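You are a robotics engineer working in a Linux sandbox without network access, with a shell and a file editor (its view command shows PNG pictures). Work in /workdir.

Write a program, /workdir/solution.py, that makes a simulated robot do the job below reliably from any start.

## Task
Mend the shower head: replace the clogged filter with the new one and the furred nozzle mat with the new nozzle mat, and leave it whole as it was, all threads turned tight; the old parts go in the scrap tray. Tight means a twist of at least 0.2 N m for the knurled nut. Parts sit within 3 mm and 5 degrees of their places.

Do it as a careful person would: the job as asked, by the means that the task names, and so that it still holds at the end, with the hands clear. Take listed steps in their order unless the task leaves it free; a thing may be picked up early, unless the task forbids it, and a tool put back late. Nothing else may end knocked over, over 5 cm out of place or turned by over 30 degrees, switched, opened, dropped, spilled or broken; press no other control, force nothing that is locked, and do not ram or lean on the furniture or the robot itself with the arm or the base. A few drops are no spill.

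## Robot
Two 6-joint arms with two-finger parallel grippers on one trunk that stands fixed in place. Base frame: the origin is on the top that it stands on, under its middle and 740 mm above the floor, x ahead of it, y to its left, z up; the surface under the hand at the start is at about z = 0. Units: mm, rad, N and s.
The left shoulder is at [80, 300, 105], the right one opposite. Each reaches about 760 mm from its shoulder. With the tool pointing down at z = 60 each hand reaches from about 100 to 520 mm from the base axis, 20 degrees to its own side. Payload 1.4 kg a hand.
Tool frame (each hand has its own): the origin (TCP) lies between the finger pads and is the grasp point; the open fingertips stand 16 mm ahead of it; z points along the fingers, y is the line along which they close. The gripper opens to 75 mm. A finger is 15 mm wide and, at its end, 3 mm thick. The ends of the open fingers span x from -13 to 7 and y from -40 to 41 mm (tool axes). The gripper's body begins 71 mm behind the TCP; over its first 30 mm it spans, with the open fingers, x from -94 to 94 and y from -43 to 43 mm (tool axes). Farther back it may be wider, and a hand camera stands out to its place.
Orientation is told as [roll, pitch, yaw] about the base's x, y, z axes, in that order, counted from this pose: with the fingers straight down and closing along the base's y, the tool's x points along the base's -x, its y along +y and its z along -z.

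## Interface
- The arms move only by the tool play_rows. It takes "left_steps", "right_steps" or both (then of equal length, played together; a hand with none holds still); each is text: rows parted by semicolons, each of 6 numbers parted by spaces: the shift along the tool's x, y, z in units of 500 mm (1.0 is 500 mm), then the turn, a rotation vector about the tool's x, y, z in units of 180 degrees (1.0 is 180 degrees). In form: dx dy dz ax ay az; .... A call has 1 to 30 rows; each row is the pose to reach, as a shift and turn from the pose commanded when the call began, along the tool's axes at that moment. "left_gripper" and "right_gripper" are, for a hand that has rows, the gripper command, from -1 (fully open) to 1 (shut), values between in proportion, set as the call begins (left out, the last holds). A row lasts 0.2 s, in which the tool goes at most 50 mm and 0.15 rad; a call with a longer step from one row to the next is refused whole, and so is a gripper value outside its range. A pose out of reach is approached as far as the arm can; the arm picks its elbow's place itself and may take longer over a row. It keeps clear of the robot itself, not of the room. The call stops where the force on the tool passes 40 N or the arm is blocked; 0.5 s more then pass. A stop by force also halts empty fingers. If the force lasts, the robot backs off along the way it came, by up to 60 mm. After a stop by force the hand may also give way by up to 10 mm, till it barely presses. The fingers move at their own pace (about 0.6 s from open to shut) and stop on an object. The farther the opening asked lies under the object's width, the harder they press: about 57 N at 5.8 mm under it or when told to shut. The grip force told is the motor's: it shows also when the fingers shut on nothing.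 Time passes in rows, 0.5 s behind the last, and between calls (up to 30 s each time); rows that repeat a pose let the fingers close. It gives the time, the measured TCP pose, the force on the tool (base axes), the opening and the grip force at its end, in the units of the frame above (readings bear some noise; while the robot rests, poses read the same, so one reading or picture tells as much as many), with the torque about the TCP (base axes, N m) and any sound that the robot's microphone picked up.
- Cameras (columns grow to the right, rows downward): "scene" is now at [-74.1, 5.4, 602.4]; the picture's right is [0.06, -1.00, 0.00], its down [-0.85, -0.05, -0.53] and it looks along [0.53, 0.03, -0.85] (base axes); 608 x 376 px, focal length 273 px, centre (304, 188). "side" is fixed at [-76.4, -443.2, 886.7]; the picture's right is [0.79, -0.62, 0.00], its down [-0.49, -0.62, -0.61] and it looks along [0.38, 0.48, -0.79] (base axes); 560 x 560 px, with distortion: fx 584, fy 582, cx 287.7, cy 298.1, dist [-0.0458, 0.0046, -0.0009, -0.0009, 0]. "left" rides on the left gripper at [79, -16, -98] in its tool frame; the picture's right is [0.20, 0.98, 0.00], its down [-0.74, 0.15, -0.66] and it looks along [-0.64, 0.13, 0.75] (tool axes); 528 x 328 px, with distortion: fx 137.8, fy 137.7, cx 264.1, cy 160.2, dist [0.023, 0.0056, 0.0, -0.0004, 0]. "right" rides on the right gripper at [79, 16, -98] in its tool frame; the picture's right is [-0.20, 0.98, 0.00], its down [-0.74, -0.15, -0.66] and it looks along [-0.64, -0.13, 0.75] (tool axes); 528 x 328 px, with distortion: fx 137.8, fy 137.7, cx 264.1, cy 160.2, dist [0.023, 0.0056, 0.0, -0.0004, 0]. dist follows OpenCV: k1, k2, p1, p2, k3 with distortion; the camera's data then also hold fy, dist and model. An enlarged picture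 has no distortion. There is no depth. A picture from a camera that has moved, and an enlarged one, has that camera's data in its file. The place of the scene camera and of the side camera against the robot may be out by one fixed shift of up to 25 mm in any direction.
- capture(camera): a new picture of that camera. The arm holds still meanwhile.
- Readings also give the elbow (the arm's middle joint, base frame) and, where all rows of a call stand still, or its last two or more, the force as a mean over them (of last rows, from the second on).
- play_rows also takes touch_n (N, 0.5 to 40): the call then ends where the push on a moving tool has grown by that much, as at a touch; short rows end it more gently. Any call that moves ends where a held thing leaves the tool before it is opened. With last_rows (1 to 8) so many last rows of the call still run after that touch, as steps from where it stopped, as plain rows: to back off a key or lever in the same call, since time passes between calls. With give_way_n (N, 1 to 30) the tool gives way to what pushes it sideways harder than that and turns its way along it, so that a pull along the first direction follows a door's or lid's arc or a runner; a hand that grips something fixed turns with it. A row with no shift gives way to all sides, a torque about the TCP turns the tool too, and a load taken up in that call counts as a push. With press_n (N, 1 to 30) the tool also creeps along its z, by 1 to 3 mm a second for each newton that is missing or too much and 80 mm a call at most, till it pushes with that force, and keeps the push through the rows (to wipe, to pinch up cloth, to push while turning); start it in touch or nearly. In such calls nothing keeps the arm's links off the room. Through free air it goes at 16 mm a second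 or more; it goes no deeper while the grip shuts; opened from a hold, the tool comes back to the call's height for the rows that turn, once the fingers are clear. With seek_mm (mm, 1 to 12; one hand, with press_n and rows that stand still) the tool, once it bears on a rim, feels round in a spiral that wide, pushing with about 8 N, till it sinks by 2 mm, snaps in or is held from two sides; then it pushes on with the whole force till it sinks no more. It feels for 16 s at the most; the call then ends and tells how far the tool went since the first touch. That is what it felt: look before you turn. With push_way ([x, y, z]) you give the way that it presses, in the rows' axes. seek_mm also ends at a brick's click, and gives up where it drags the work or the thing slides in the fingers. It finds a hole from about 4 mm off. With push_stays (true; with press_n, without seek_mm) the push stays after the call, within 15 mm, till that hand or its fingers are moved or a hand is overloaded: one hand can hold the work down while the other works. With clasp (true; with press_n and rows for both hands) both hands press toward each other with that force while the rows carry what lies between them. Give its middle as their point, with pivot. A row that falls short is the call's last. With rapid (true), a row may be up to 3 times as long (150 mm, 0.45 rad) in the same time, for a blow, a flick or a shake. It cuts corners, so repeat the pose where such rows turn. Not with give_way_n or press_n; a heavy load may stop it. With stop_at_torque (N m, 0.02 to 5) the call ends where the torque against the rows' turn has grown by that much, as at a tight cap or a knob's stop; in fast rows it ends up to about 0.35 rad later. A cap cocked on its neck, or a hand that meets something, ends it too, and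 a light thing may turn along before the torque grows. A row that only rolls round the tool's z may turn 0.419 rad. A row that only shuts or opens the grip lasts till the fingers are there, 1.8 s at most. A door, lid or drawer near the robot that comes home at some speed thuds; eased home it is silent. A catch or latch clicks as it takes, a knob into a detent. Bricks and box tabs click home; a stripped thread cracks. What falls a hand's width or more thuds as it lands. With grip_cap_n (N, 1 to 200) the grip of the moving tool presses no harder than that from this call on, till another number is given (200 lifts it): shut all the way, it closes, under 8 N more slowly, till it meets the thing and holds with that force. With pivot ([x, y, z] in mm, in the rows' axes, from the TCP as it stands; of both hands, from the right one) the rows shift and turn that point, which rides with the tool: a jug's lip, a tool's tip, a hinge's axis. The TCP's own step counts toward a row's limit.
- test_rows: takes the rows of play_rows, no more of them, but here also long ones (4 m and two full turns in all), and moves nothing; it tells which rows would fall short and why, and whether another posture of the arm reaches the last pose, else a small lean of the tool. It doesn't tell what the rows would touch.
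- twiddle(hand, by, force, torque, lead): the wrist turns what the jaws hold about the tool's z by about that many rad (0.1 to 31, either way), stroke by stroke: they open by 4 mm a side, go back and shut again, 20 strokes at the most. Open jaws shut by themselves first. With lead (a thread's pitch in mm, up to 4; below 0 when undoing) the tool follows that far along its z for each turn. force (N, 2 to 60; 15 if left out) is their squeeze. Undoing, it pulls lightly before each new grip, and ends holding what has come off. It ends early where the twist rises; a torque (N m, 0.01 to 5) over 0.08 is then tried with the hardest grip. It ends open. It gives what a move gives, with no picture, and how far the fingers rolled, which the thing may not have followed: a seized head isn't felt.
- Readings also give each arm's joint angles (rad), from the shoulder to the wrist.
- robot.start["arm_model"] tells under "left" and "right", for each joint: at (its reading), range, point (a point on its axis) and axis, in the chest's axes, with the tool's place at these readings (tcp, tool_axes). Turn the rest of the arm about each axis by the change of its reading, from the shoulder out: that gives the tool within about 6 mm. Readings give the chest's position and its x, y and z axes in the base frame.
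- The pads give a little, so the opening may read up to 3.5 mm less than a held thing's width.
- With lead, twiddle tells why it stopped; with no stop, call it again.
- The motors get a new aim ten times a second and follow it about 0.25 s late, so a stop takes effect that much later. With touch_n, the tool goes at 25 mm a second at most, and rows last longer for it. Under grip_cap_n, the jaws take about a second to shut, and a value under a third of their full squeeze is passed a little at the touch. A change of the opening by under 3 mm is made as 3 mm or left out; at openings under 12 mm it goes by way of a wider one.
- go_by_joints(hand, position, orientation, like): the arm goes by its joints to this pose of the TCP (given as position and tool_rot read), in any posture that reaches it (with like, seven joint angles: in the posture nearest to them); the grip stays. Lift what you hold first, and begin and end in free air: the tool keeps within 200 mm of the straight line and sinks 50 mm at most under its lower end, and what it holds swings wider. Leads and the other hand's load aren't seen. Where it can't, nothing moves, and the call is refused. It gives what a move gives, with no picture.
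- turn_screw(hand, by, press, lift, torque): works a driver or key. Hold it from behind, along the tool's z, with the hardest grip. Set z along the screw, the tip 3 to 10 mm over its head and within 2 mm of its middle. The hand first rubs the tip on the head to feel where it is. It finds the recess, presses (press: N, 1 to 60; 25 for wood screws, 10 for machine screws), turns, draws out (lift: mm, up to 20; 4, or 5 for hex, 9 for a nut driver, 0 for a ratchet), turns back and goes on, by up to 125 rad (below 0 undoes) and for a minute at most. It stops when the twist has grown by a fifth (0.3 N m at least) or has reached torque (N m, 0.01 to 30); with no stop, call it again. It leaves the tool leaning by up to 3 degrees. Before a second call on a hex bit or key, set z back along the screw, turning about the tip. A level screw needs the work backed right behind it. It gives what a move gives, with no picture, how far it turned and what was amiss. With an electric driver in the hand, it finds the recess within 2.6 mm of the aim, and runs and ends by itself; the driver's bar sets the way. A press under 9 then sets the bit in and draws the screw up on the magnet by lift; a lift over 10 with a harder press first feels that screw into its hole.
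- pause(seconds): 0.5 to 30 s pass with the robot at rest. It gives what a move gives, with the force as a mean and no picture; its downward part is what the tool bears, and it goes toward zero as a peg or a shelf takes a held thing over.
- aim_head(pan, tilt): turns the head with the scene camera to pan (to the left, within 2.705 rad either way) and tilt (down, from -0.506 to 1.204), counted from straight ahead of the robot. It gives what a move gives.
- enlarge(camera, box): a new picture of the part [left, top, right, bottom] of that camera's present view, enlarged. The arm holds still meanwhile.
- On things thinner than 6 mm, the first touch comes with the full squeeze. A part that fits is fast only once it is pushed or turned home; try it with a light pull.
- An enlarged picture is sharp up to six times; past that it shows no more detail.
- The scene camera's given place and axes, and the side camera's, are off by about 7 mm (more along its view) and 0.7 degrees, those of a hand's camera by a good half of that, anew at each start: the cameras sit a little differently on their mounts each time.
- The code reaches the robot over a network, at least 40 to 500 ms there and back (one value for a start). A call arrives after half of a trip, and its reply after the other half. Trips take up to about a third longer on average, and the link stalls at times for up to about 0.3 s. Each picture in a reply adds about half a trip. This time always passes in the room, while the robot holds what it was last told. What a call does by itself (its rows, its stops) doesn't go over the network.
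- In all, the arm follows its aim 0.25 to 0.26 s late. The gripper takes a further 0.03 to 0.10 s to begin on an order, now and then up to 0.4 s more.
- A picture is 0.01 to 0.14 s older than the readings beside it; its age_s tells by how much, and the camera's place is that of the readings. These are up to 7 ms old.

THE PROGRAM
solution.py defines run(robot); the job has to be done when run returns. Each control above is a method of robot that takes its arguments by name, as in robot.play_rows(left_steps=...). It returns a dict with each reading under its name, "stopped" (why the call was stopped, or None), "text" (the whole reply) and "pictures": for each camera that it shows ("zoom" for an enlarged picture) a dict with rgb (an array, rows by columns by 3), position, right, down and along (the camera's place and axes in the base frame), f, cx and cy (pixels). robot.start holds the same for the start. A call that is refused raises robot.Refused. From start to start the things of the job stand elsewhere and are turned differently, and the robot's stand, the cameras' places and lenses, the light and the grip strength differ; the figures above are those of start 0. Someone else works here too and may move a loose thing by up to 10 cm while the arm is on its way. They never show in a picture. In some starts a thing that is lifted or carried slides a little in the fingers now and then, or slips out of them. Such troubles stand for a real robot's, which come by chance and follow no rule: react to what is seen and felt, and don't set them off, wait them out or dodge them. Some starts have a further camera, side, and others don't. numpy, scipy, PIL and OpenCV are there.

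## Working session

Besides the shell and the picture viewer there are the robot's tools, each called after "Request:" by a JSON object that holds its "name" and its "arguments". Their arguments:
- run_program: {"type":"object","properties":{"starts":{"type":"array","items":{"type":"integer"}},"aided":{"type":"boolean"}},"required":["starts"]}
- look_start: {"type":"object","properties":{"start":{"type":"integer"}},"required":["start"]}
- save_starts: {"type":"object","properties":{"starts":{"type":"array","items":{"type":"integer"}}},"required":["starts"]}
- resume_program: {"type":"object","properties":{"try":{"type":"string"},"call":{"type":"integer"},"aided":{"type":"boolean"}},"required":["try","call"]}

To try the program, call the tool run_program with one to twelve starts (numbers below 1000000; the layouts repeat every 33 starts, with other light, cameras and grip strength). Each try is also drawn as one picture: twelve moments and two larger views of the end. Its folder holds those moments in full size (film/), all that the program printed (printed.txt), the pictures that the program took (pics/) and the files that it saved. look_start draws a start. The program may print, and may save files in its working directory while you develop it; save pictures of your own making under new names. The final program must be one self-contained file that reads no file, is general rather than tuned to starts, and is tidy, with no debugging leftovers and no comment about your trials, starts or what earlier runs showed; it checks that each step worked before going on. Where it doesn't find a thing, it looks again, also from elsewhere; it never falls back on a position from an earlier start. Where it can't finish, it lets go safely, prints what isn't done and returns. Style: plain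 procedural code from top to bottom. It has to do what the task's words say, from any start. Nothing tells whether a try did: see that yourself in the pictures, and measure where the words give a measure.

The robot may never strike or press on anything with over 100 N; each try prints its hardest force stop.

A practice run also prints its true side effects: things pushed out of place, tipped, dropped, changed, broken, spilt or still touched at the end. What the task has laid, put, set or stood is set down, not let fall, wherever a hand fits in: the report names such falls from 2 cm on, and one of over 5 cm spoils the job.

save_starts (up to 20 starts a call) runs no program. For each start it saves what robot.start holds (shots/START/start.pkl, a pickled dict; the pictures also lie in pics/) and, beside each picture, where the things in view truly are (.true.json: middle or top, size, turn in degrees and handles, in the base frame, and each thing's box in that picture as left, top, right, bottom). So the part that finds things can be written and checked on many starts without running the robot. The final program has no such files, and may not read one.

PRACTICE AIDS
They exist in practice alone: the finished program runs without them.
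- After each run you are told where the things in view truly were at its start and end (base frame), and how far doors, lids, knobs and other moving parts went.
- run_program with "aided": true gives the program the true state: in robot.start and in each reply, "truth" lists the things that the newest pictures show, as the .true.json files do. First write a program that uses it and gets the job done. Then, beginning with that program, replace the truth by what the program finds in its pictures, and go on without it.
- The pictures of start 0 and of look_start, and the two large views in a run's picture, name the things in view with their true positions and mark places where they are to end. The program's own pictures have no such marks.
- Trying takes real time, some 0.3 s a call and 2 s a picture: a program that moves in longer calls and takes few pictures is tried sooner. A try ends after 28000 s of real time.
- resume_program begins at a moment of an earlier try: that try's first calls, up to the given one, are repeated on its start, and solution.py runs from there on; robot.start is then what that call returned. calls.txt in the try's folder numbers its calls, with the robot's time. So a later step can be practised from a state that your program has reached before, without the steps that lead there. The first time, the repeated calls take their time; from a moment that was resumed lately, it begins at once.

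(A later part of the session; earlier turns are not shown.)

```bash
cd /workdir; cat dev/build.sh; cat dev/p1_motion.py; cat dev/hook.py
```

```text
cd /workdir/dev
if [ "$1" = final ]; then cat p1_motion.py p2_vision.py p3_job.py > ../solution.py; else cat p1_motion.py p2_vision.py p3_job.py $1 hook.py > ../solution.py; fi
cat p1_motion.py p2_vision.py p3_job.py > S.py; cd ..; python3 -c "import solution"; wc -l dev/S.py
"""Mend the shower head: swap its filter and nozzle mat, refit the frame, tighten the nut.

Lengths are in mm and angles in rad. The place of a part is the middle of its underside.
"""
import cv2
import numpy as np
from scipy.optimize import least_squares
from scipy.signal import fftconvolve

UP = np.array([0.0, 0.0, 1.0])
FINGERTIPS = np.array([0.5, 0.0, 16.0])
SHAKE = 0.012 * np.array([1, 1, 0, 1, 2, 2, 2])
REACH = 470.0
CARRY_HEIGHT = 45.0
WORK_TWIST = 1.2
STROKE = 1.5
# Points on one side of the hand: tool x, distance out from the finger's pad, height over the fingertips.
FINGER_OUTLINE = ((6, 3, 0), (-5, 3, 0), (8, 7, 20), (-24, 6, 20), (8, 12, 41), (-18, 12, 41), (-45, 8, 41),
                  (9, 20, 62), (-25, 18, 62), (-60, 14, 62), (10, 25, 76), (-35, 24, 76), (-75, 20, 76))
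BODY_OUTLINE = ((-94, 43, 87), (-94, 0, 87), (-50, 43, 87), (94, 28, 95), (65, 28, 95), (94, 0, 95))

STUD_TOP = 107.5
PITCH = 1.25
TRAY_HALF = np.array([100.0, 80.0])
TRAY_FLOOR, TRAY_RIM = 4.0, 25.0
NOZZLE_RINGS = ((26, 12), (35, 18), (44, 24))
# Clear edges of each thing: radius, and height over its underside.
CIRCLES = {
    "head": ((60, 6.5), (50, 6.5)),
    "frame": ((60, 6.5), (50, 6.5), (17.5, 16), (4.6, 16)),
    "mat": ((57, 3), (11.9, 15), (4.4, 15)),
    "filter": ((22, 10), (19, 10), (5.4, 10)),
    "bowl": ((58, 10), (54, 10)),
    "nut": ((13.3, 13.5),),
}
SEAT = {"bowl": 68.0, "filter": 68.0, "mat": 78.0, "frame": 81.0, "head": 81.0, "nut": 97.0}
GRIP_WIDTH = {"filter": 42.0, "mat": 23.0, "frame": 34.0, "nut": 26.5}
GRIP_HEIGHT = {"filter": 2.0, "mat": 5.5, "frame": 8.5, "nut": 2.5}
HOLE_HEIGHT = {"filter": 0.0, "mat": 0.0, "frame": 12.0, "nut": 0.0}
LEVEL_TRUST = {"filter": 0.5, "mat": 1.0, "frame": 1.0, "nut": 0.0}
# Bounds on each thing's warmth of colour, counted from the table's.
WARMTH = {"head": (-0.55, -0.1), "new mat": (-0.8, -0.48), "old mat": (-0.48, -0.1), "new filter": (-1.2, -0.45),
          "old filter": (-0.35, 0.4), "frame": (-1.2, 0.4), "nut": (-1.0, -0.2)}


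class Trouble(Exception):
    """A step that could not be brought to its end."""


# ---------------------------------------------------------------- arm geometry

def turn(vector):
    return cv2.Rodrigues(np.array(vector, float))[0]


def turn_between(start, end):
    """Rotation vector, in base axes, that takes one orientation to another."""
    m = end @ start.T
    sine = np.array([m[2, 1] - m[1, 2], m[0, 2] - m[2, 0], m[1, 0] - m[0, 1]]) / 2
    size = np.linalg.norm(sine) + 1e-12
    return sine / size * np.arctan2(size, (np.trace(m) - 1) / 2)


def pointing_down(yaw):
    return turn(yaw * UP) @ np.diag([-1.0, 1.0, -1.0])


def wrapped(angle, period=2 * np.pi):
    return (angle + period / 2) % period - period / 2


def polar(arm, place):
    """Distance and bearing of a place from the arm's first joint."""
    d = np.asarray(place)[..., :2] - arm["foot"]
    return np.hypot(d[..., 0], d[..., 1]), np.arctan2(d[..., 1], d[..., 0])


def chain(arm, joints):
    """Tool place, tool axes, joint axes and joint points for these joint angles."""
    model = arm["model"]
    rotation, shift, axes, points = np.eye(3), arm["chest"], [], []
    for axis, point, angle in zip(model["axis"], model["point"], joints - model["at"]):
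        axes.append(rotation @ axis)
        points.append(rotation @ point + shift)
        step = turn(axis * angle)
        shift = shift + rotation @ (point - step @ point)
        rotation = rotation @ step
    return rotation @ model["tcp"] + shift, rotation @ model["tool_axes"].T, np.array(axes), np.array(points)


def solve(arm, place, axes, tip, joints, low=-np.inf, high=np.inf):
    """Joint angles that put a tool point at a place; at a joint's limit the tool leans."""
    for _ in range(60):
        tcp, now, joint_axes, points = chain(arm, joints)
        at = tcp + now @ tip
        error = np.r_[place - at, 15 * turn_between(now, axes)]
        jacobian = np.r_[np.cross(joint_axes, at - points).T, 15 * joint_axes.T]
        for _ in range(2):
            step = np.linalg.solve(jacobian.T @ jacobian + np.eye(7), jacobian.T @ error)
            jacobian[:, (joints >= high) & (step > 0) | (joints <= low) & (step < 0)] = 0
        largest = np.abs(step).max()
        joints = np.clip(joints + step / max(1, largest / 0.3), low, high)
        if largest < 2e-5:
            break
    return joints


def posture(arm, place, twist, near=None):
    """Joint readings at which the fingertips, or the held part, stand level at a place.

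    The twist is the hand's yaw counted from the arm's own bearing."""
    bearing = polar(arm, place)[1]
    if near is None:
        near = arm["model"]["at"] * [0, 1, 1, 1, 1, 1, 0] + [bearing, 0, 0, 0, 0, 0, -twist]
    low, high = arm["model"]["range"].T + arm["slack"]
    margin = 0.03 * (high > low)
    axes = pointing_down(bearing + twist) @ arm["lean"].T
    return solve(arm, place, axes, arm["tip"], near + arm["slack"], low + margin, high - margin) - arm["slack"]


def read_pose(arm):
    roll, pitch, yaw = reading(arm, "tool_rot")
    axes = turn([0, 0, yaw]) @ turn([0, pitch, 0]) @ turn([roll, 0, 0]) @ pointing_down(0)
    return reading(arm, "position"), axes


def read_joints(arm):
    return solve(arm, *read_pose(arm), np.zeros(3), reading(arm, "joint angles"))


def hand_pose(arm):
    """Tool place and axes, with the known error of the joint readings taken out."""
    return chain(arm, read_joints(arm) + arm["slack"])[:2]


def tip_place(arm):
    tcp, axes = hand_pose(arm)
    return tcp + axes @ arm["tip"]


def hand_yaw(arm):
    axes = hand_pose(arm)[1]
    return np.arctan2(-axes[0, 1], axes[1, 1])


def hand_twist(arm):
    return wrapped(hand_yaw(arm) - polar(arm, tip_place(arm))[1])


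# ---------------------------------------------------------------- moving

def make_arm(robot, hand):
    model = {key: np.array(value, float) for key, value in robot.start["arm_model"][hand].items()}
    left, _, right = np.linalg.svd(model["tool_axes"])
    model["tool_axes"] = left @ right
    arm = dict(robot=robot, hand=hand, model=model, reply=robot.start, foot=model["point"][0, :2],
               chest=np.array(robot.start["chest position"]), slack=np.zeros(7), lens=np.zeros(3),
               side=np.sign(model["point"][0, 1]), tip=FINGERTIPS, lean=np.eye(3), spin=0.0,
               held=None, stand=None, parked=False)
    arm["aim"], arm["joints"] = read_pose(arm), read_joints(arm)
    tcp, axes = arm["aim"]
    arm["camera"] = moved(prepared(robot.start["pictures"][hand]), axes.T, -tcp @ axes)
    return arm


def reading(arm, name):
    return np.array(arm["reply"][arm["hand"] + "_" + name], float)


def play(arm, postures, opening=None):
    """Run the arm through these postures, a row each, or more where the step is long."""
    poses, arm["parked"] = [arm["aim"]], False
    for joints in postures:
        (start, start_axes), (end, end_axes) = poses[-1], chain(arm, joints)[:2]
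        swing = turn_between(start_axes, end_axes)
        count = int(max(np.linalg.norm(end - start) / 40, np.linalg.norm(swing) / 0.145)) + 1
        poses += [(start + (end - start) * k / count, turn(swing * k / count) @ start_axes)
                  for k in range(1, count + 1)]
    for first in range(1, len(poses), 30):
        (start, axes), batch = arm["aim"], poses[first:first + 30]
        rows = [np.r_[(p - start) @ axes / 500, turn_between(axes, r) @ axes / np.pi] for p, r in batch]
        order = {arm["hand"] + "_steps": ";".join(" ".join("%.7f" % v for v in row) for row in rows)}
        if opening is not None:
            order[arm["hand"] + "_gripper"] = 1 - opening / 37.5
        arm["reply"] = arm["robot"].play_rows(**order)
        arm["aim"], arm["joints"] = batch[-1], postures[-1]
        if arm["reply"]["stopped"]:
            arm["aim"], arm["joints"] = read_pose(arm), read_joints(arm)
            raise Trouble("the %s arm was stopped: %s" % (arm["hand"], arm["reply"]["stopped"]))


def set_fingers(arm, opening):
    play(arm, [arm["joints"]] * 2, opening)


def along(arm, places, twists):
    """Postures for a run of places and twists."""
    postures = [arm["joints"]]
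    for place, twist in zip(places, np.broadcast_to(twists, len(places))):
        postures.append(posture(arm, place, twist, postures[-1]))
    return postures[1:]


def shaken(joints, rows=8):
    """A dying shake about a posture: it leaves no joint stuck short of its aim."""
    return [joints + SHAKE * (-1) ** k * (1 - k / rows) for k in range(rows + 1)]


def glide(arm, place, twist, pace=20.0):
    """Go straight to a place, so many mm a row."""
    start, start_twist = tip_place(arm), hand_twist(arm)
    count = int(max(np.linalg.norm(place - start) / pace, abs(twist - start_twist) / 0.13)) + 2
    play(arm, along(arm, np.linspace(start, place, count)[1:], np.linspace(start_twist, twist, count)[1:]))


def settle(arm, place, twist, within=0.6):
    """Come to rest at a place near by. A lasting miss is put down to the aim and taken out of it."""
    joints = posture(arm, place, twist, arm["joints"])
    for _ in range(4):
        play(arm, [joints] + shaken(joints))
        miss = place - tip_place(arm)
        (aim, aim_axes), (tcp, axes) = arm["aim"], read_pose(arm)
        if np.linalg.norm(miss * [1, 1, 0.3]) < within:
            return
        share = 0.8 if np.linalg.norm(miss) > 2.5 else 0.4
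        arm["aim"] = aim + share * (tcp - aim), turn(share * turn_between(aim_axes, axes)) @ aim_axes


def sink(arm, aim, twist, lowest):
    """Lower the hand till something bears it or it is at the lowest height; gives its height."""
    height = tip_place(arm)[2]
    while height > lowest and aim[2] > lowest - 12:
        play(arm, along(arm, aim - np.outer([1, 2, 3], UP), twist))
        aim, before, height = aim - 3 * UP, height, tip_place(arm)[2]
        if before - height < 1 and height - aim[2] > 4.5 or height - aim[2] > 10:
            play(arm, along(arm, [np.r_[aim[:2], height - 1]], twist))
            break
    return height


# ---- development hook
import pickle as _pk, time as _tm
np.set_printoptions(precision=2, suppress=True, linewidth=200)
_N = [0]; _T = {}
def log(*a):
    print(_N[0], *a, file=open("dbg.txt", "a"))
class _Spy:
    def __init__(s, r): s.r = r; s.start = r.start; s.Refused = r.Refused; _pk.dump((0, 'start', {}, _strip(r.start)), open('log.pkl', 'ab'))
    def __getattr__(s, n):
        def f(**k):
            _N[0] += 1
            r = getattr(s.r, n)(**k)
            _pk.dump((_N[0], n, k, _strip(r)), open('log.pkl', 'ab'))
            for t in r.get('truth', []):
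                if 'centre' in t and 'leaf' not in t['name']:
                    v = [int(x) for x in (*t['centre'], t['yaw'], t['tilt'])]
                    if _T.get(t['name']) != v: _T[t['name']] = v; log('      TRUTH', t['name'], v)
            if r.get('stopped'): log('STOPPED', r['stopped'])
            x = [l for l in r['text'].split('\n') if l.strip() and not l.startswith(('left_', 'right_', 'chest', 'head pan', 't:', 'right joints', 'left joints'))]
            if x and n == 'play_rows': log('TEXT', x)
            return r
        return f
def _strip(r):
    d = {k: v for k, v in r.items() if k != 'pictures'}
    d['pictures'] = {c: {k: v for k, v in p.items() if k != 'rgb'} for c, p in r.get('pictures', {}).items()}
    return d
_run = run
def run(robot):
    _run(_Spy(robot))
def _brief(v):
        if 'hand' in v: return v['hand'][0].upper()
        if 'arms' in v: return ''
        if 'share' in v: return 'fit%s tilt%s %.2f' % (v['place'].round(1), np.degrees(turn_between(np.eye(3), v['axes']))[:2].round(1), v['share'])
        if 'rgb' in v: return 'pic'
        return '{' + ' '.join(_brief(x) for x in v.values()) + '}'
    if isinstance(v, np.ndarray): return str(v.round(1)) if v.size < 8 else 'arr'
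    if isinstance(v, (float, np.floating)): return '%.2f' % v
    if isinstance(v, (tuple, list)): return '(' + ' '.join(_brief(x) for x in v) + ')'
    return getattr(v, '__name__', str(v))
_D = [0]
def _wrap(n, pre=False):
    f = globals()[n]
    def g(*a, **k):
        head = ' ' * _D[0] + n + ' ' + ' '.join(_brief(x) for x in a)
        if pre: log(head)
        _D[0] += 1
        try: r = f(*a, **k)
        except Trouble as e:
            if not hasattr(e, 'told'): log(head, 'TROUBLE', e); e.told = 1
            raise
        finally: _D[0] -= 1
        arm = next((x for x in a if isinstance(x, dict) and 'hand' in x), None)
        x = ''
        if n in ('settle', 'sink', 'roll', 'comes_off', 'grasp', 'grip_nut'): x = 'at%s F%s Tz%.2f o%.1f g%.0f' % (tip_place(arm).round(1), reading(arm, 'force').round(), reading(arm, 'ft_torque')[2], reading(arm, 'opening'), reading(arm, 'grip_force'))
        if n == 'check_grip': x = 'tip%s lean%s spin%.1f' % (arm['tip'].round(1), np.degrees(turn_between(np.eye(3), arm['lean']))[:2].round(1), np.degrees(arm['spin']))
        if n == 'level_by': x = np.degrees(arm['slack'][4:6]).round(1)
        if n in ('fit_part', 'fit_tray'):
            p = {k: v for k, v in a[0].items() if k != 'tones'}; p['rgb'] = cv2.imencode('.png', p['rgb'])[1]
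            _pk.dump((p, a[1:], r and {k: v for k, v in r.items() if k != 'picture'}), open('fit_%04d_%s.pkl' % (_N[0], a[1] if n == 'fit_part' else 'tray'), 'wb'))
        if not pre: log(head, '->', _brief(r) if r is not None else '', x)
        return r
    g.__name__ = n; globals()[n] = g
for _n in 'move_part pick_up take_off set_aside scrap mount start_nut tighten find check_stand recover'.split():
    if _n in globals(): _wrap(_n, True)
for _n in 'fit_part fit_tray spot settle sink roll comes_off grasp check_grip level_by free_spot best_twist lens_shift frame_yaw'.split():
    if _n in globals(): _wrap(_n)
```

```bash
cd /workdir; cat dev/p2_vision.py
```

```text
# ---------------------------------------------------------------- pictures

def project(picture, points):
    """Pixel column and row of points, in a picture without distortion."""
    d = np.asarray(points, float) - picture["position"]
    depth = np.maximum(d @ picture["along"], 1.0)
    return np.stack([picture["cx"] - 0.5 + picture["f"] * (d @ picture["right"]) / depth,
                     picture["cy"] - 0.5 + picture["f"] * (d @ picture["down"]) / depth], -1)


def sight_lines(picture, pixels):
    x, y = np.moveaxis((pixels + 0.5 - [picture["cx"], picture["cy"]]) / picture["f"], -1, 0)
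    return picture["along"] + x[..., None] * picture["right"] + y[..., None] * picture["down"]


def sample(image, pixels):
    pixels = np.clip(pixels, -9, 9999).astype(np.float32)
    return cv2.remap(image, pixels[..., 0], pixels[..., 1], cv2.INTER_LINEAR, borderValue=(np.nan,) * 3)


def prepared(picture):
    """The picture with its tones: shade, warmth and greenness, the last two free of shadows."""
    picture = {key: np.array(picture[key]) for key in ("rgb", "position", "right", "down", "along", "f", "cx", "cy")}
    red, green, blue = np.moveaxis(np.log(cv2.GaussianBlur(picture["rgb"].astype(np.float32), (0, 0), 0.7) + 15), -1, 0)
    picture["tones"] = np.dstack([(red + green + blue) / 6, red - blue, 2 * green - red - blue])
    return picture


def moved(picture, rotation, shift):
    """The picture with its camera turned and shifted."""
    turned = {key: rotation @ picture[key] for key in ("right", "down", "along")}
    return {**picture, **turned, "position": rotation @ picture["position"] + shift}


def hand_picture(arm, place=None, radius=0.0):
    """What the hand's camera sees within a radius of a place, or all that it sees."""
    (tcp, axes), (read_tcp, read_axes) = hand_pose(arm), read_pose(arm)
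    size = np.array(arm["camera"]["rgb"].shape[1::-1])
    low, high = np.zeros(2), size
    if place is not None:
        pixels = project(arm["camera"], (place + ring(radius, 8, np.arange(0, 6.3, 0.2)) - tcp) @ axes - arm["lens"])
        low = np.clip(pixels.min(0), 0, size - 60)
        high = np.clip(pixels.max(0), low + 60, size)
    reply = arm["robot"].enlarge(camera=arm["hand"], box=[int(v) for v in (*low, *high)])
    rotation = axes @ read_axes.T
    return moved(prepared(reply["pictures"]["zoom"]), rotation, tcp + axes @ arm["lens"] - rotation @ read_tcp)


def colours(picture, points):
    """Tones at these points, counted from the tone of the table's wood in that picture."""
    tones = picture["tones"].reshape(-1, 3)
    wooden = tones[(tones[:, 1] > 0.3) & (tones[:, 2] > -0.25)]
    return sample(picture["tones"], project(picture, points)) - np.median(wooden if len(wooden) else tones, 0)


def is_wood(colour):
    return (colour[..., 1] > -0.25) & (colour[..., 2] > -0.3)


def is_red(colour):
    return (colour[..., 1] > -0.25) & (colour[..., 2] < -0.45)


def grid(middle, half, step):
    ticks = np.arange(-int(half / step), int(half / step) + 1) * step
    x, y = np.meshgrid(ticks, ticks)
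    return np.dstack([x, y, 0 * x]) + middle


def ring(radius, height, angles):
    return np.stack(np.broadcast_arrays(radius * np.cos(angles), radius * np.sin(angles), height), -1)


# ---------------------------------------------------------------- round parts

def roundness(picture, part, middle, half, step):
    """For each place of a level grid, how well the edges there follow the part's circles."""
    total, weights = 0.0, 0.0
    for radius, height in CIRCLES[part]:
        if radius < 3 * step:
            continue
        kernel = grid(0, radius + 2 * step, step) @ [1, 1j, 0]
        band = np.maximum(0, 1 - np.abs(np.abs(kernel) - radius) / step)
        wide = (int(half / step) + len(band) // 2 + 0.5) * step
        flat = cv2.GaussianBlur(sample(picture["tones"], project(picture, grid(middle + height * UP, wide, step))), (0, 0), 1)
        slope = np.nan_to_num(np.gradient(flat, axis=1) + 1j * np.gradient(flat, axis=0))
        edges = (slope ** 2).sum(-1) / ((np.abs(slope) ** 2).sum(-1) + 0.03 ** 2)
        match = fftconvolve(edges, band * np.exp(-2j * np.angle(kernel)) / band.sum(), "valid").real
        total, weights = total + match * radius ** 0.5, weights + radius ** 0.5
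    return total / weights


def peaks(score, count, apart):
    tops = np.argwhere(score >= cv2.dilate(score, np.ones((apart, apart))))
    return sorted(map(tuple, tops), key=lambda at: -score[at])[:count]


def edge_lines(picture, radius, height, place, axes, width):
    """Sight lines through the clearest edge within a width of a circle, all the way round."""
    offsets = np.linspace(-width, width, 41)
    angles = np.linspace(0, 2 * np.pi, int(20 * radius ** 0.5), endpoint=False)
    pixels = project(picture, place + ring(radius + offsets, height, angles[:, None]) @ axes.T)
    across = pixels[:, -1:] - pixels[:, :1]
    across /= np.linalg.norm(across, axis=-1, keepdims=True) + 1e-9
    jump = sample(picture["tones"], pixels + across) - sample(picture["tones"], pixels - across)
    jump = np.nan_to_num(np.linalg.norm(jump, axis=-1))
    crest = (jump[:, 1:-1] >= jump[:, :-2]) & (jump[:, 1:-1] >= jump[:, 2:]) & (jump[:, 1:-1] > 0.05)
    best = (crest * (jump * np.exp(-(offsets / width) ** 2))[:, 1:-1]).argmax(1) + 1
    return sight_lines(picture, pixels[np.arange(len(angles)), best][crest.any(1)]), len(angles)


def fit_circles(picture, part, place, axes, widths):
    """Fit the part's circles to the picture: its place, its axes and the share of edge found."""
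    circles = CIRCLES[part]
    pose = np.r_[place, 0, 0]

    def misses(pose):
        now = turn([*pose[3:], 0]) @ axes
        eye, result = (picture["position"] - pose[:3]) @ now, []
        for (radius, height), (lines, _) in zip(circles, found):
            lines = lines @ now
            points = eye + lines * (height - eye[2]) / lines[:, 2:]
            result.append(np.hypot(points[:, 0], points[:, 1]) - radius)
        return np.concatenate(result)

    def cost(pose):
        miss = misses(pose) / (width / 5)
        return np.r_[np.sign(miss) * np.sqrt(np.log1p(miss ** 2)), pose[3:] / 0.04]

    for width in widths:
        found = [edge_lines(picture, *circle, pose[:3], turn([*pose[3:], 0]) @ axes, width) for circle in circles]
        pose = least_squares(cost, pose, x_scale=[1, 1, 1, 0.02, 0.02], max_nfev=15).x
    share = (np.abs(misses(pose)) < widths[-1] / 3).sum() / sum(count for _, count in found)
    return dict(place=pose[:3], axes=turn([*pose[3:], 0]) @ axes, share=share, picture=picture)


def fit_part(picture, part, guess, half, depth):
    """The best fit of the part within half across and depth up or down of a guess."""
    starts = []
    for rise in np.arange(-depth, depth + 1, 4.0):
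        middle = guess + rise * UP
        score = roundness(picture, part, middle, half, 1.0)
        starts += [(score[at], grid(middle, half, 1.0)[at]) for at in peaks(score, 3, 5)]
    starts.sort(key=lambda start: -start[0])
    fits = [fit_circles(picture, part, place, np.eye(3), (3, 2.5, 2, 1.5, 1, 1)) for _, place in starts[:5]]
    return max(fits, key=lambda fit: fit["share"])


def round_shades(fit, radii, height, angles):
    points = fit["place"] + ring(np.array(radii)[:, None], height, angles) @ fit["axes"].T
    return sample(fit["picture"]["tones"], project(fit["picture"], points))


def mat_yaw(fit):
    """Direction of a straight row of nozzles, which comes again every sixth of a turn."""
    angles = np.radians(np.arange(0, 360, 0.5))
    score = np.zeros(len(angles))
    for radius, count in NOZZLE_RINGS:
        shade = round_shades(fit, radius + np.arange(-2, 2.1, 0.5), 5.0, angles)[..., 0].mean(0)
        beside = round_shades(fit, [radius - 4.5, radius + 4.5], 5.0, angles)[..., 0].mean(0)
        wave = np.clip(np.nan_to_num(shade - beside), -0.15, 0.15) @ np.exp(-1j * count * angles)
        score += (wave * np.exp(1j * count * angles)).real
    return angles[score.argmin()]


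def frame_yaw(fit):
    """Direction of one of the frame's three spokes."""
    angles, radii = np.radians(np.arange(0, 360, 0.5)), np.arange(26, 48, 0.5)
    tones = round_shades(fit, radii, 6.0, angles)
    across = (np.roll(tones, -1, 1) - np.roll(tones, 1, 1)) / (2 * angles[1] * radii[:, None, None])
    across, outward = (across ** 2).sum(-1), (np.gradient(tones, 0.5, axis=0) ** 2).sum(-1)
    edges = np.nan_to_num((across - outward) / (across + outward + 0.06 ** 2))
    score = sum(np.roll(row, side * round(2.0 / radius / angles[1])) for row, radius in zip(edges, radii) for side in (-1, 1))
    score = sum(np.roll(score, k) for k in range(-2, 3))
    return angles[score.reshape(3, -1).sum(0).argmax()]


# ---------------------------------------------------------------- the tray

def tray_gap(points, middle, yaw):
    """How far points lie outside the tray's outline; below zero inside it."""
    return (np.abs((points - middle) @ turn(yaw * UP))[..., :2] - TRAY_HALF).max(-1)


def fit_tray(picture, guess, half, rises):
    """The red rectangle near a guess: the middle of its foot and the way of its long side, or None."""
    best, near = None, grid(0, 140, 4.0)
    for rise in rises:
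        points = grid(guess + rise * UP, half, 4.0)
        colour = colours(picture, points + (TRAY_RIM - 2) * UP)
        red = is_red(colour)
        if red.sum() < 250:
            continue
        for yaw in np.radians(np.arange(0, 180, 3)):
            gap = tray_gap(near, 0, yaw)
            inside = np.clip(0.5 - gap / 6, 0, 1)
            score = fftconvolve(red, inside, "same") - fftconvolve(is_wood(colour), inside * (gap > -12), "same")
            score /= red.sum()
            if score.max() > (best["score"] if best else 0.6):
                best = dict(score=score.max(), place=points.reshape(-1, 3)[score.argmax()], yaw=yaw)
    return best


# ---------------------------------------------------------------- the hands' cameras

def fingertip_pixels(grey, behind):
    """The topmost pixel of each dark shape that reaches into the picture from below."""
    darker = grey < 0.88 * behind
    if not darker.any():
        return []
    finger = darker & (grey < (behind + np.median(grey[darker])) / 2)
    finger = cv2.morphologyEx(finger.astype(np.uint8), cv2.MORPH_OPEN, np.ones((3, 3)))
    count, labels, stats, _ = cv2.connectedComponentsWithStats(finger)
    tips = []
    for label in range(1, count):
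        top, area = stats[label, [cv2.CC_STAT_TOP, cv2.CC_STAT_AREA]]
        if area > 500:
            tips.append([np.nonzero(labels[top:top + 6] == label)[1].mean(), top - 0.5])
    return tips


def lens_shift(shots):
    """How far a hand camera sits from its given place, from the fingertips in its pictures."""
    greys = [cv2.GaussianBlur(picture["rgb"].mean(2), (0, 0), 1) for picture, _, _ in shots]
    seen = [np.reshape(fingertip_pixels(grey, np.max(greys, 0)) or [-999, -999], (-1, 2)) for grey in greys]

    def misses(shift):
        result = []
        for (picture, (tcp, axes), opening), pixels in zip(shots, seen):
            for side in (-1, 1):
                offsets = project(picture, tcp + axes @ ([6, side * (opening / 2 + 1.65), 15.5] - shift)) - pixels
                result.append(min(offsets, key=np.linalg.norm))
        return np.ravel(result)

    fits = [least_squares(misses, [x, y, 0.0], loss="cauchy", f_scale=2) for x in (-6, 0, 6) for y in (-5, 0, 5)]
    best = min(fits, key=lambda fit: fit.cost)
    agreeing = (np.linalg.norm(best.fun.reshape(-1, 2), axis=1) < 2.5).sum()
    return best.x if agreeing >= 2 * len(shots) - 1 and np.abs(best.x).max() < 15 else None


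def calibrate_camera(arm):
    """Find the camera's true seat; against a dark ground the hand turns and tries again."""
    for twist in (0.0, -0.8, 0.8, -1.6, 1.6):
        glide(arm, tip_place(arm), twist * arm["side"])
        shots = []
        for opening in (26, 45, 75):
            set_fingers(arm, opening)
            picture = arm["robot"].enlarge(camera=arm["hand"], box=[205, 96, 323, 169])["pictures"]["zoom"]
            shots.append((prepared(picture), read_pose(arm), reading(arm, "opening")))
        shift = lens_shift(shots)
        if shift is not None:
            arm["lens"] = shift
            return
    raise Trouble("the %s camera does not show the fingertips" % arm["hand"])
```

```bash
cd /workdir; sed -n 1,400p dev/p3_job.py
```

```text
# ---------------------------------------------------------------- the table

CELL = 4.0
TABLE = grid(np.array([200.0, 0.0, 0.0]), 800, CELL)


def kind_of(name):
    return name.split()[-1]


def radius_of(name):
    return CIRCLES[kind_of(name)][0][0]


def apart(points, place):
    return np.linalg.norm((np.asarray(points) - place)[..., :2], axis=-1)


def room_in(free):
    return cv2.distanceTransform(free.astype(np.uint8), cv2.DIST_L2, 5) * CELL


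def on_map(cells, points):
    return sample(cells.astype(np.float32), (points - TABLE[0, 0])[..., :2] / CELL)


def stand_place(job, arm, twist=0.0):
    """The foot of the stud's axis, as this arm reckons it with its hand at this twist."""
    if arm["stand"] is None:
        return job["places"]["head"]
    return arm["stand"]["foot"] + [np.cos(twist), np.sin(twist)] @ arm["stand"]["sway"]


def scene_picture(job, box=None):
    robot = job["robot"]
    reply = robot.enlarge(camera="scene", box=box) if box else robot.capture(camera="scene")
    return moved(prepared(reply["pictures"]["zoom" if box else "scene"]), np.eye(3), job["scene shift"])


def behind_arms(job, picture):
    """The cells of the table that the arms hide in a scene picture."""
    mask = np.zeros(picture["rgb"].shape[:2], np.float32)
    for arm in job["arms"]:
        tcp, axes, _, points = chain(arm, read_joints(arm))
        knots = [np.r_[arm["foot"], 0], *points, tcp, tcp + axes @ arm["camera"]["position"]]
        for point in np.linspace(knots[:-1], knots[1:], 8).reshape(-1, 3):
            depth = (point - picture["position"]) @ picture["along"]
            if depth > 50:
                cv2.circle(mask, project(picture, point).astype(int).tolist(), int(80 * picture["f"] / depth), 1, -1)
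    return ~(sample(mask, project(picture, TABLE)) < 0.5)


def map_table(job):
    """Note where the table is bare and where large unknown things, like the leaflet, stand."""
    picture = scene_picture(job)
    colour, hidden = colours(picture, TABLE), behind_arms(job, picture)
    job["bare"] = is_wood(colour) | job["bare"] & hidden
    unknown = ~(is_wood(colour) | is_red(colour) | hidden)
    for name, place in job["places"].items():
        top = place + (SEAT["head"] if name == "head" else 0) * UP
        sight = top - picture["position"]
        for middle in (place, top - sight * top[2] / sight[2]):
            unknown &= apart(TABLE, middle) > radius_of(name) + 15
    large = cv2.morphologyEx(unknown.astype(np.uint8), cv2.MORPH_OPEN, np.ones((17, 17))) > 0
    job["tall"] = large | job["tall"] & hidden
    return picture


def skyline(job, arm, without=None):
    """The height of what stands on each cell of the table."""
    heights = 400.0 * job["tall"]
    stand = stand_place(job, arm)
    things = [(place, radius_of(name), 16) for name, place in job["places"].items() if name not in (without, "head")]
    things += [(stand, 60, 88 if "frame" in job["stack"] else 80), (stand, 10, 113)]
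    things += [(np.r_[other["foot"], 0], 55, 400) for other in job["arms"]]
    for place, radius, top in things:
        heights = np.maximum(heights, top * (apart(TABLE, place) < radius))
    wall = np.abs(tray_gap(TABLE, job["tray"]["place"], job["tray"]["yaw"]) + 2) < 3
    return np.maximum(heights, TRAY_RIM * wall)


def best_twist(job, arm, name, place, twists=None):
    """The twist that reaches a part at a place level and leaves the hand the most room."""
    twists = np.arange(-1.9, 1.91, 0.1) if twists is None else np.array(twists)
    heights, half = skyline(job, arm, name), GRIP_WIDTH[kind_of(name)] / 2 + 9
    ways = np.exp(1j * (polar(arm, place)[1] + twists))
    room = np.full(len(twists), 25.0)
    for x, y, height in [(x, y + half, height) for x, y, height in FINGER_OUTLINE] + list(BODY_OUTLINE):
        blocked = heights > max(place[2] + height - 4, 1)
        spots = np.outer([-x + 1j * y, -x - 1j * y], ways)
        points = place + np.dstack([spots.real, spots.imag, 0 * spots.real])
        room = np.minimum(room, on_map(room_in(~blocked) - room_in(blocked), points).min(0))
    upright = [-chain(arm, posture(arm, place + 30 * UP, twist) + arm["slack"])[1][2] @ arm["lean"][:, 2] for twist in twists]
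    lean = np.degrees(np.arccos(np.clip(upright, -1, 1)))
    return twists[np.argmax(room - 1.5 * lean - 1.5 * np.abs(twists - hand_twist(arm)))]


def free_spot(job, name, arms):
    """A bare place for a part, in easy reach of these arms and not far to carry."""
    map_table(job)
    heights = skyline(job, arms[0], name)
    room = room_in(job["bare"] & (heights == 0)) - max(radius_of(name), 35)
    cost = apart(TABLE, tip_place(arms[0])) + 15 * np.maximum(0, 35 - room)
    cost += 5 * np.maximum(0, 135 - room_in(heights < 200)) + 5 * np.maximum(0, 100 - room_in(heights < 50))
    for arm in job["arms"]:
        distance, bearing = polar(arm, TABLE)
        if any(arm is user for user in arms):
            cost += 4 * np.maximum(0, np.abs(distance - 290) - 90)
            cost[(distance > REACH - 20) | (np.abs(bearing) > 1.7)] = np.inf
        else:
            cost += np.clip(3 * (REACH + 30 - distance), 0, 250)
    cost[room < 10] = np.inf
    if np.isinf(cost.min()):
        raise Trouble("there is no free place for the " + name)
    return TABLE.reshape(-1, 3)[cost.argmin()]


def safe_height(job, arm, points):
    """The height at which the hand and its load pass over everything near these points."""
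    return np.interp(apart(points, stand_place(job, arm)), [150, 190], [126 if arm["stand"] else 145, CARRY_HEIGHT])


def travel(job, arm, place, twist, height=0.0):
    """Rise, cross the table and end over a place, at a safe height or the one given if that is higher."""
    start, start_twist = tip_place(arm), hand_twist(arm)
    count = int(max(apart(start, place) / 18, abs(twist - start_twist) / 0.12, (height - start[2]) / 15)) + 2
    distance, bearing = polar(arm, np.linspace(start, place, count))
    distance = np.maximum(distance, np.minimum(np.linspace(distance[0], distance[-1], count), 220))
    path = np.r_[arm["foot"], 0] + ring(distance, 0, bearing)
    path[:, 2] = np.maximum(safe_height(job, arm, path), np.linspace(min(start[2], 150), height, count))
    rise = np.linspace(start, path[0], int(abs(path[0, 2] - start[2]) / 12) + 2)
    twists = np.r_[np.full(len(rise), start_twist), np.linspace(start_twist, twist, count)]
    play(arm, along(arm, np.r_[rise, path], twists))


def park(job, arm, bearing=0.2):
    if not arm["parked"] or bearing != 0.2:
        travel(job, arm, np.r_[arm["foot"], 0] + ring(195, 0, bearing * arm["side"]), 0.0, 150)
        arm["parked"] = bearing == 0.2


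def make_way(job, arm):
    for other in job["arms"]:
        if other is not arm:
            park(job, other)


def nearest_arm(job, place):
    return min(job["arms"], key=lambda arm: polar(arm, place)[0])


# ---------------------------------------------------------------- searching

def views(job):
    """Pictures of the table, from one standpoint after another."""
    for arm in job["arms"]:
        park(job, arm)
    picture = map_table(job)
    yield picture
    rows, columns = picture["rgb"].shape[:2]
    for left, top in ((0.25, 0.25), (0.05, 0.1), (0.45, 0.1), (0.05, 0.45), (0.45, 0.45)):
        yield scene_picture(job, [int(v) for v in np.array([left, top, left + 0.5, top + 0.5]) * [columns, rows, columns, rows]])
    if "head" in job["places"]:
        arm = nearest_arm(job, job["places"]["head"])
        for twist in (0.0, 1.5, -1.5):
            travel(job, arm, stand_place(job, arm), twist, 140)
            yield hand_picture(arm)
    for arm in job["arms"]:
        make_way(job, arm)
        for bearing in (0.9, 0.3, -0.3, -0.9):
            park(job, arm, bearing)
            yield hand_picture(arm)
            yield scene_picture(job)
        park(job, arm)
    pan, tilt = job["robot"].start["head pan, tilt"]
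    for other_pan in (-0.8, 0.8):
        job["robot"].aim_head(pan=other_pan, tilt=1.0)
        picture = scene_picture(job)
        job["robot"].aim_head(pan=pan, tilt=min(tilt, 1.2))
        yield picture


def looks_like(name, picture, place):
    """Whether the colours on and around a round thing are those of the part."""
    angles, radius = np.arange(0, 6.28, 0.15), radius_of(name)
    inside = colours(picture, place + ring(radius * np.array([[0.45], [0.6], [0.75]]), CIRCLES[kind_of(name)][0][1], angles))
    around = colours(picture, place + ring(radius + np.array([[15], [25]]), 0, angles))
    coolest, warmest = WARMTH[name]
    fitting = (inside[..., 1] > coolest) & (inside[..., 1] < warmest) & ~is_red(inside)
    return fitting.mean() > 0.5 and (is_wood(around) | is_red(around)).mean() > 0.3


def spot(job, name, picture):
    """Where a picture shows the part, or None."""
    middle = np.array([250.0, 0.0, SEAT["head"] if name == "head" else 0.0])
    score, points = roundness(picture, kind_of(name), middle, 650, 2.0), grid(middle, 650, 2.0)
    taken = [(place, radius_of(other)) for other, place in job["places"].items() if other != name]
    taken += [(place, 25) for place in job["false leads"]] + [(np.zeros(3), 70)]
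    for at in peaks(score, 15, 9):
        place = points[at]
        if (score[at] > 0.45 and 90 < polar(nearest_arm(job, place), place)[0] < 600
                and all(apart(place, other) > radius for other, radius in taken) and looks_like(name, picture, place)):
            return place * [1, 1, 0]
    return None


def find(job, names):
    """Look for these things till all are found."""
    missing = list(names)
    for picture in views(job):
        for name in list(missing):
            found = fit_tray(picture, TABLE[200, 200], 700, [-8]) if name == "tray" else spot(job, name, picture)
            if found is not None:
                (job if name == "tray" else job["places"])[name] = found
                missing.remove(name)
        if not missing:
            return
    raise Trouble("found no " + " and no ".join(missing))


# ---------------------------------------------------------------- measuring from close by

def look(arm, kind, guess, half, depth):
    picture = hand_picture(arm, guess, radius_of(kind) + half + 10)
    return fit_part(picture, kind, guess, half, depth)


def level_by(arm, fit, trust=1.0):
    """Put the tilt that a level thing seems to have down to the wrist; gives the thing's place anew."""
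    joints = read_joints(arm)
    tcp, axes, joint_axes, _ = chain(arm, joints + arm["slack"])
    change = np.zeros(7)
    change[4:6] = np.linalg.solve(joint_axes[4:6, :2].T, np.cross(fit["axes"][:, 2], UP)[:2])
    arm["slack"] = np.clip(arm["slack"] + trust * change, -0.16, 0.16)
    new_tcp, new_axes = hand_pose(arm)
    return new_tcp + new_axes @ ((fit["place"] - tcp) @ axes)


def go_to_stand(job, arm, twist):
    make_way(job, arm)
    if arm["stand"]:
        arm["slack"] = arm["stand"]["slack"]
    travel(job, arm, stand_place(job, arm, twist), twist)


def look_at_stand(job, arm, foot, half, depth):
    """Fit the uppermost wide part on the stand; the fit also tells the foot of the axis."""
    kind = ("bowl", "bowl", "mat", "frame", "head")[len(job["stack"])]
    fit = look(arm, kind, foot + SEAT[kind] * UP, half, depth)
    if fit["share"] < 0.45:
        raise Trouble("the %s is not seen on the stand" % kind)
    return fit, SEAT[kind] * UP


def learn_stand(job, arm, twists):
    """Measure the stand with this arm, at each of these twists of the hand."""
    go_to_stand(job, arm, twists[0])
    fit, seat = look_at_stand(job, arm, stand_place(job, arm), 60, 20)
    foot, feet = level_by(arm, fit) - seat, []
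    for twist in twists:
        glide(arm, foot + 122 * UP, twist)
        fit, seat = look_at_stand(job, arm, foot, 16, 8)
        feet.append((fit["place"] if feet else level_by(arm, fit)) - seat)
    terms = np.c_[np.full(len(twists), 1000.0), np.cos(twists), np.sin(twists)]
    solution = np.linalg.lstsq(terms, np.array(feet), rcond=None)[0]
    arm["stand"] = dict(slack=arm["slack"], foot=1000 * solution[0], sway=solution[1:])


def check_stand(job, arm):
    """Measure the stand afresh, from where parts are taken off and put on."""
    twist = WORK_TWIST * arm["side"]
    if arm["stand"] is None:
        learn_stand(job, arm, [twist])
    go_to_stand(job, arm, twist)
    foot = stand_place(job, arm, twist)
    play(arm, shaken(posture(arm, foot + 117 * UP, twist, arm["joints"])), 75)
    fit, seat = look_at_stand(job, arm, foot, 12, 8)
    shift = fit["place"] - seat - foot
    if np.linalg.norm(shift) > 5 or fit["axes"][2, 2] < np.cos(0.07):
        raise Trouble("the uppermost part does not sit right on the stand")
    arm["stand"]["foot"] = arm["stand"]["foot"] + shift
    return fit


def check_grip(arm):
    """Measure how the held part sits in the fingers; gives how far it has slid."""
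    kind = kind_of(arm["held"])
    tcp, axes = hand_pose(arm)
    fit = look(arm, kind, tip_place(arm), 12, 8)
    if fit["share"] < 0.3:
        raise Trouble("the %s is not seen in the hand" % arm["held"])
    before, arm["tip"] = arm["tip"], (fit["place"] - tcp) @ axes
    if kind in ("mat", "frame"):
        arm["lean"] = turn(np.cross(UP, -fit["axes"][:, 2] @ axes))
        arm["spin"] = (mat_yaw(fit) + np.pi / 6 if kind == "mat" else frame_yaw(fit)) - hand_yaw(arm)
    return np.linalg.norm(arm["tip"] - before)


# ---------------------------------------------------------------- taking and setting down

def holds(arm, name):
    return abs(reading(arm, "opening") - GRIP_WIDTH[kind_of(name)] + 1) < 3.5


def note_held(arm, name):
    arm["held"], arm["lean"] = name, np.eye(3)
    arm["tip"] = FINGERTIPS + (GRIP_HEIGHT[kind_of(name)] if name else 0) * UP


def grasp(arm, name, place, twist):
    """Come down round a part from above and shut the fingers on it."""
    kind = kind_of(name)
    set_fingers(arm, GRIP_WIDTH[kind] + 20)
    glide(arm, place + 20 * UP, twist, 12)
    glide(arm, place + (GRIP_HEIGHT[kind] + 2) * UP, twist, 5)
    settle(arm, place + GRIP_HEIGHT[kind] * UP, twist, 1.0)
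    set_fingers(arm, 0)
    if not holds(arm, name):
        let_go(arm, name)
        raise Trouble("the fingers did not get the " + name)


def let_go(arm, name):
    set_fingers(arm, min(75, max(GRIP_WIDTH[kind_of(name)], reading(arm, "opening")) + 16))
    note_held(arm, None)
    glide(arm, tip_place(arm) + 25 * UP, hand_twist(arm), 6)


def lay_down(arm, place, twist):
    """Set the held part down at a place; gives where it lies."""
    name = arm["held"]
    glide(arm, place + 18 * UP, twist, 10)
    height = sink(arm, place + 18 * UP, twist, place[2] - 30)
    if not -28 < height - place[2] < 17:
        raise Trouble("the %s finds no level rest" % name)
    place = tip_place(arm)
    let_go(arm, name)
    return place


def set_aside(job, arm, also_for=()):
    name = arm["held"]
    place = free_spot(job, name, [arm, *also_for])
    twist = best_twist(job, arm, name, place)
    travel(job, arm, place, twist)
    check_grip(arm)
    job["places"][name] = lay_down(arm, place, twist)


def pick_up(job, arm, name):
    """Take a part from the table, looking till it lies right under the hand."""
    kind, place = kind_of(name), job["places"][name] * [1, 1, 0]
    make_way(job, arm)
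    for _ in range(4):
        twist = best_twist(job, arm, name, place)
        travel(job, arm, place, twist)
        set_fingers(arm, GRIP_WIDTH[kind] + 20)
        for half in (60, 25):
            fit = look(arm, kind, place, half, 20)
            if fit["share"] < 0.4:
                job["false leads"].append(job["places"].pop(name))
                raise Trouble("the %s is not where it was thought to be" % name)
            before, place = place, level_by(arm, fit, LEVEL_TRUST[kind])
            job["places"][name] = place
            if half == 25 or apart(place, before) > 20:
                break
            glide(arm, place + 28 * UP, twist, 12)
        if half == 25 and apart(place, before) < 12:
            grasp(arm, name, place, twist)
            note_held(arm, name)
            del job["places"][name]
            glide(arm, place + 25 * UP, twist, 6)
            check_grip(arm)
            return
    raise Trouble("the %s does not stay in one place" % name)


def take_off(job, arm, name):
    """Take the uppermost part off the stud."""
    kind, twist = kind_of(name), WORK_TWIST * arm["side"]
    fit = check_stand(job, arm)
    if kind == "nut":
        job.setdefault("spokes", frame_yaw(fit))
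        twist = unscrew(job, arm)
    else:
        grasp(arm, name, stand_place(job, arm, twist) + SEAT[kind] * UP, twist)
    note_held(arm, name)
    glide(arm, stand_place(job, arm, twist) + (STUD_TOP + 12) * UP, twist, 3)
    if not holds(arm, name):
        raise Trouble("the %s stayed on the stud" % name)
    job["stack"].pop()


def fetch(job, arm, name):
    """Get a part into this hand, by way of the table if only the other hand reaches it."""
    for _ in range(3):
        taker = next((other for other in job["arms"] if other["held"] == name), None)
        if taker is None:
```

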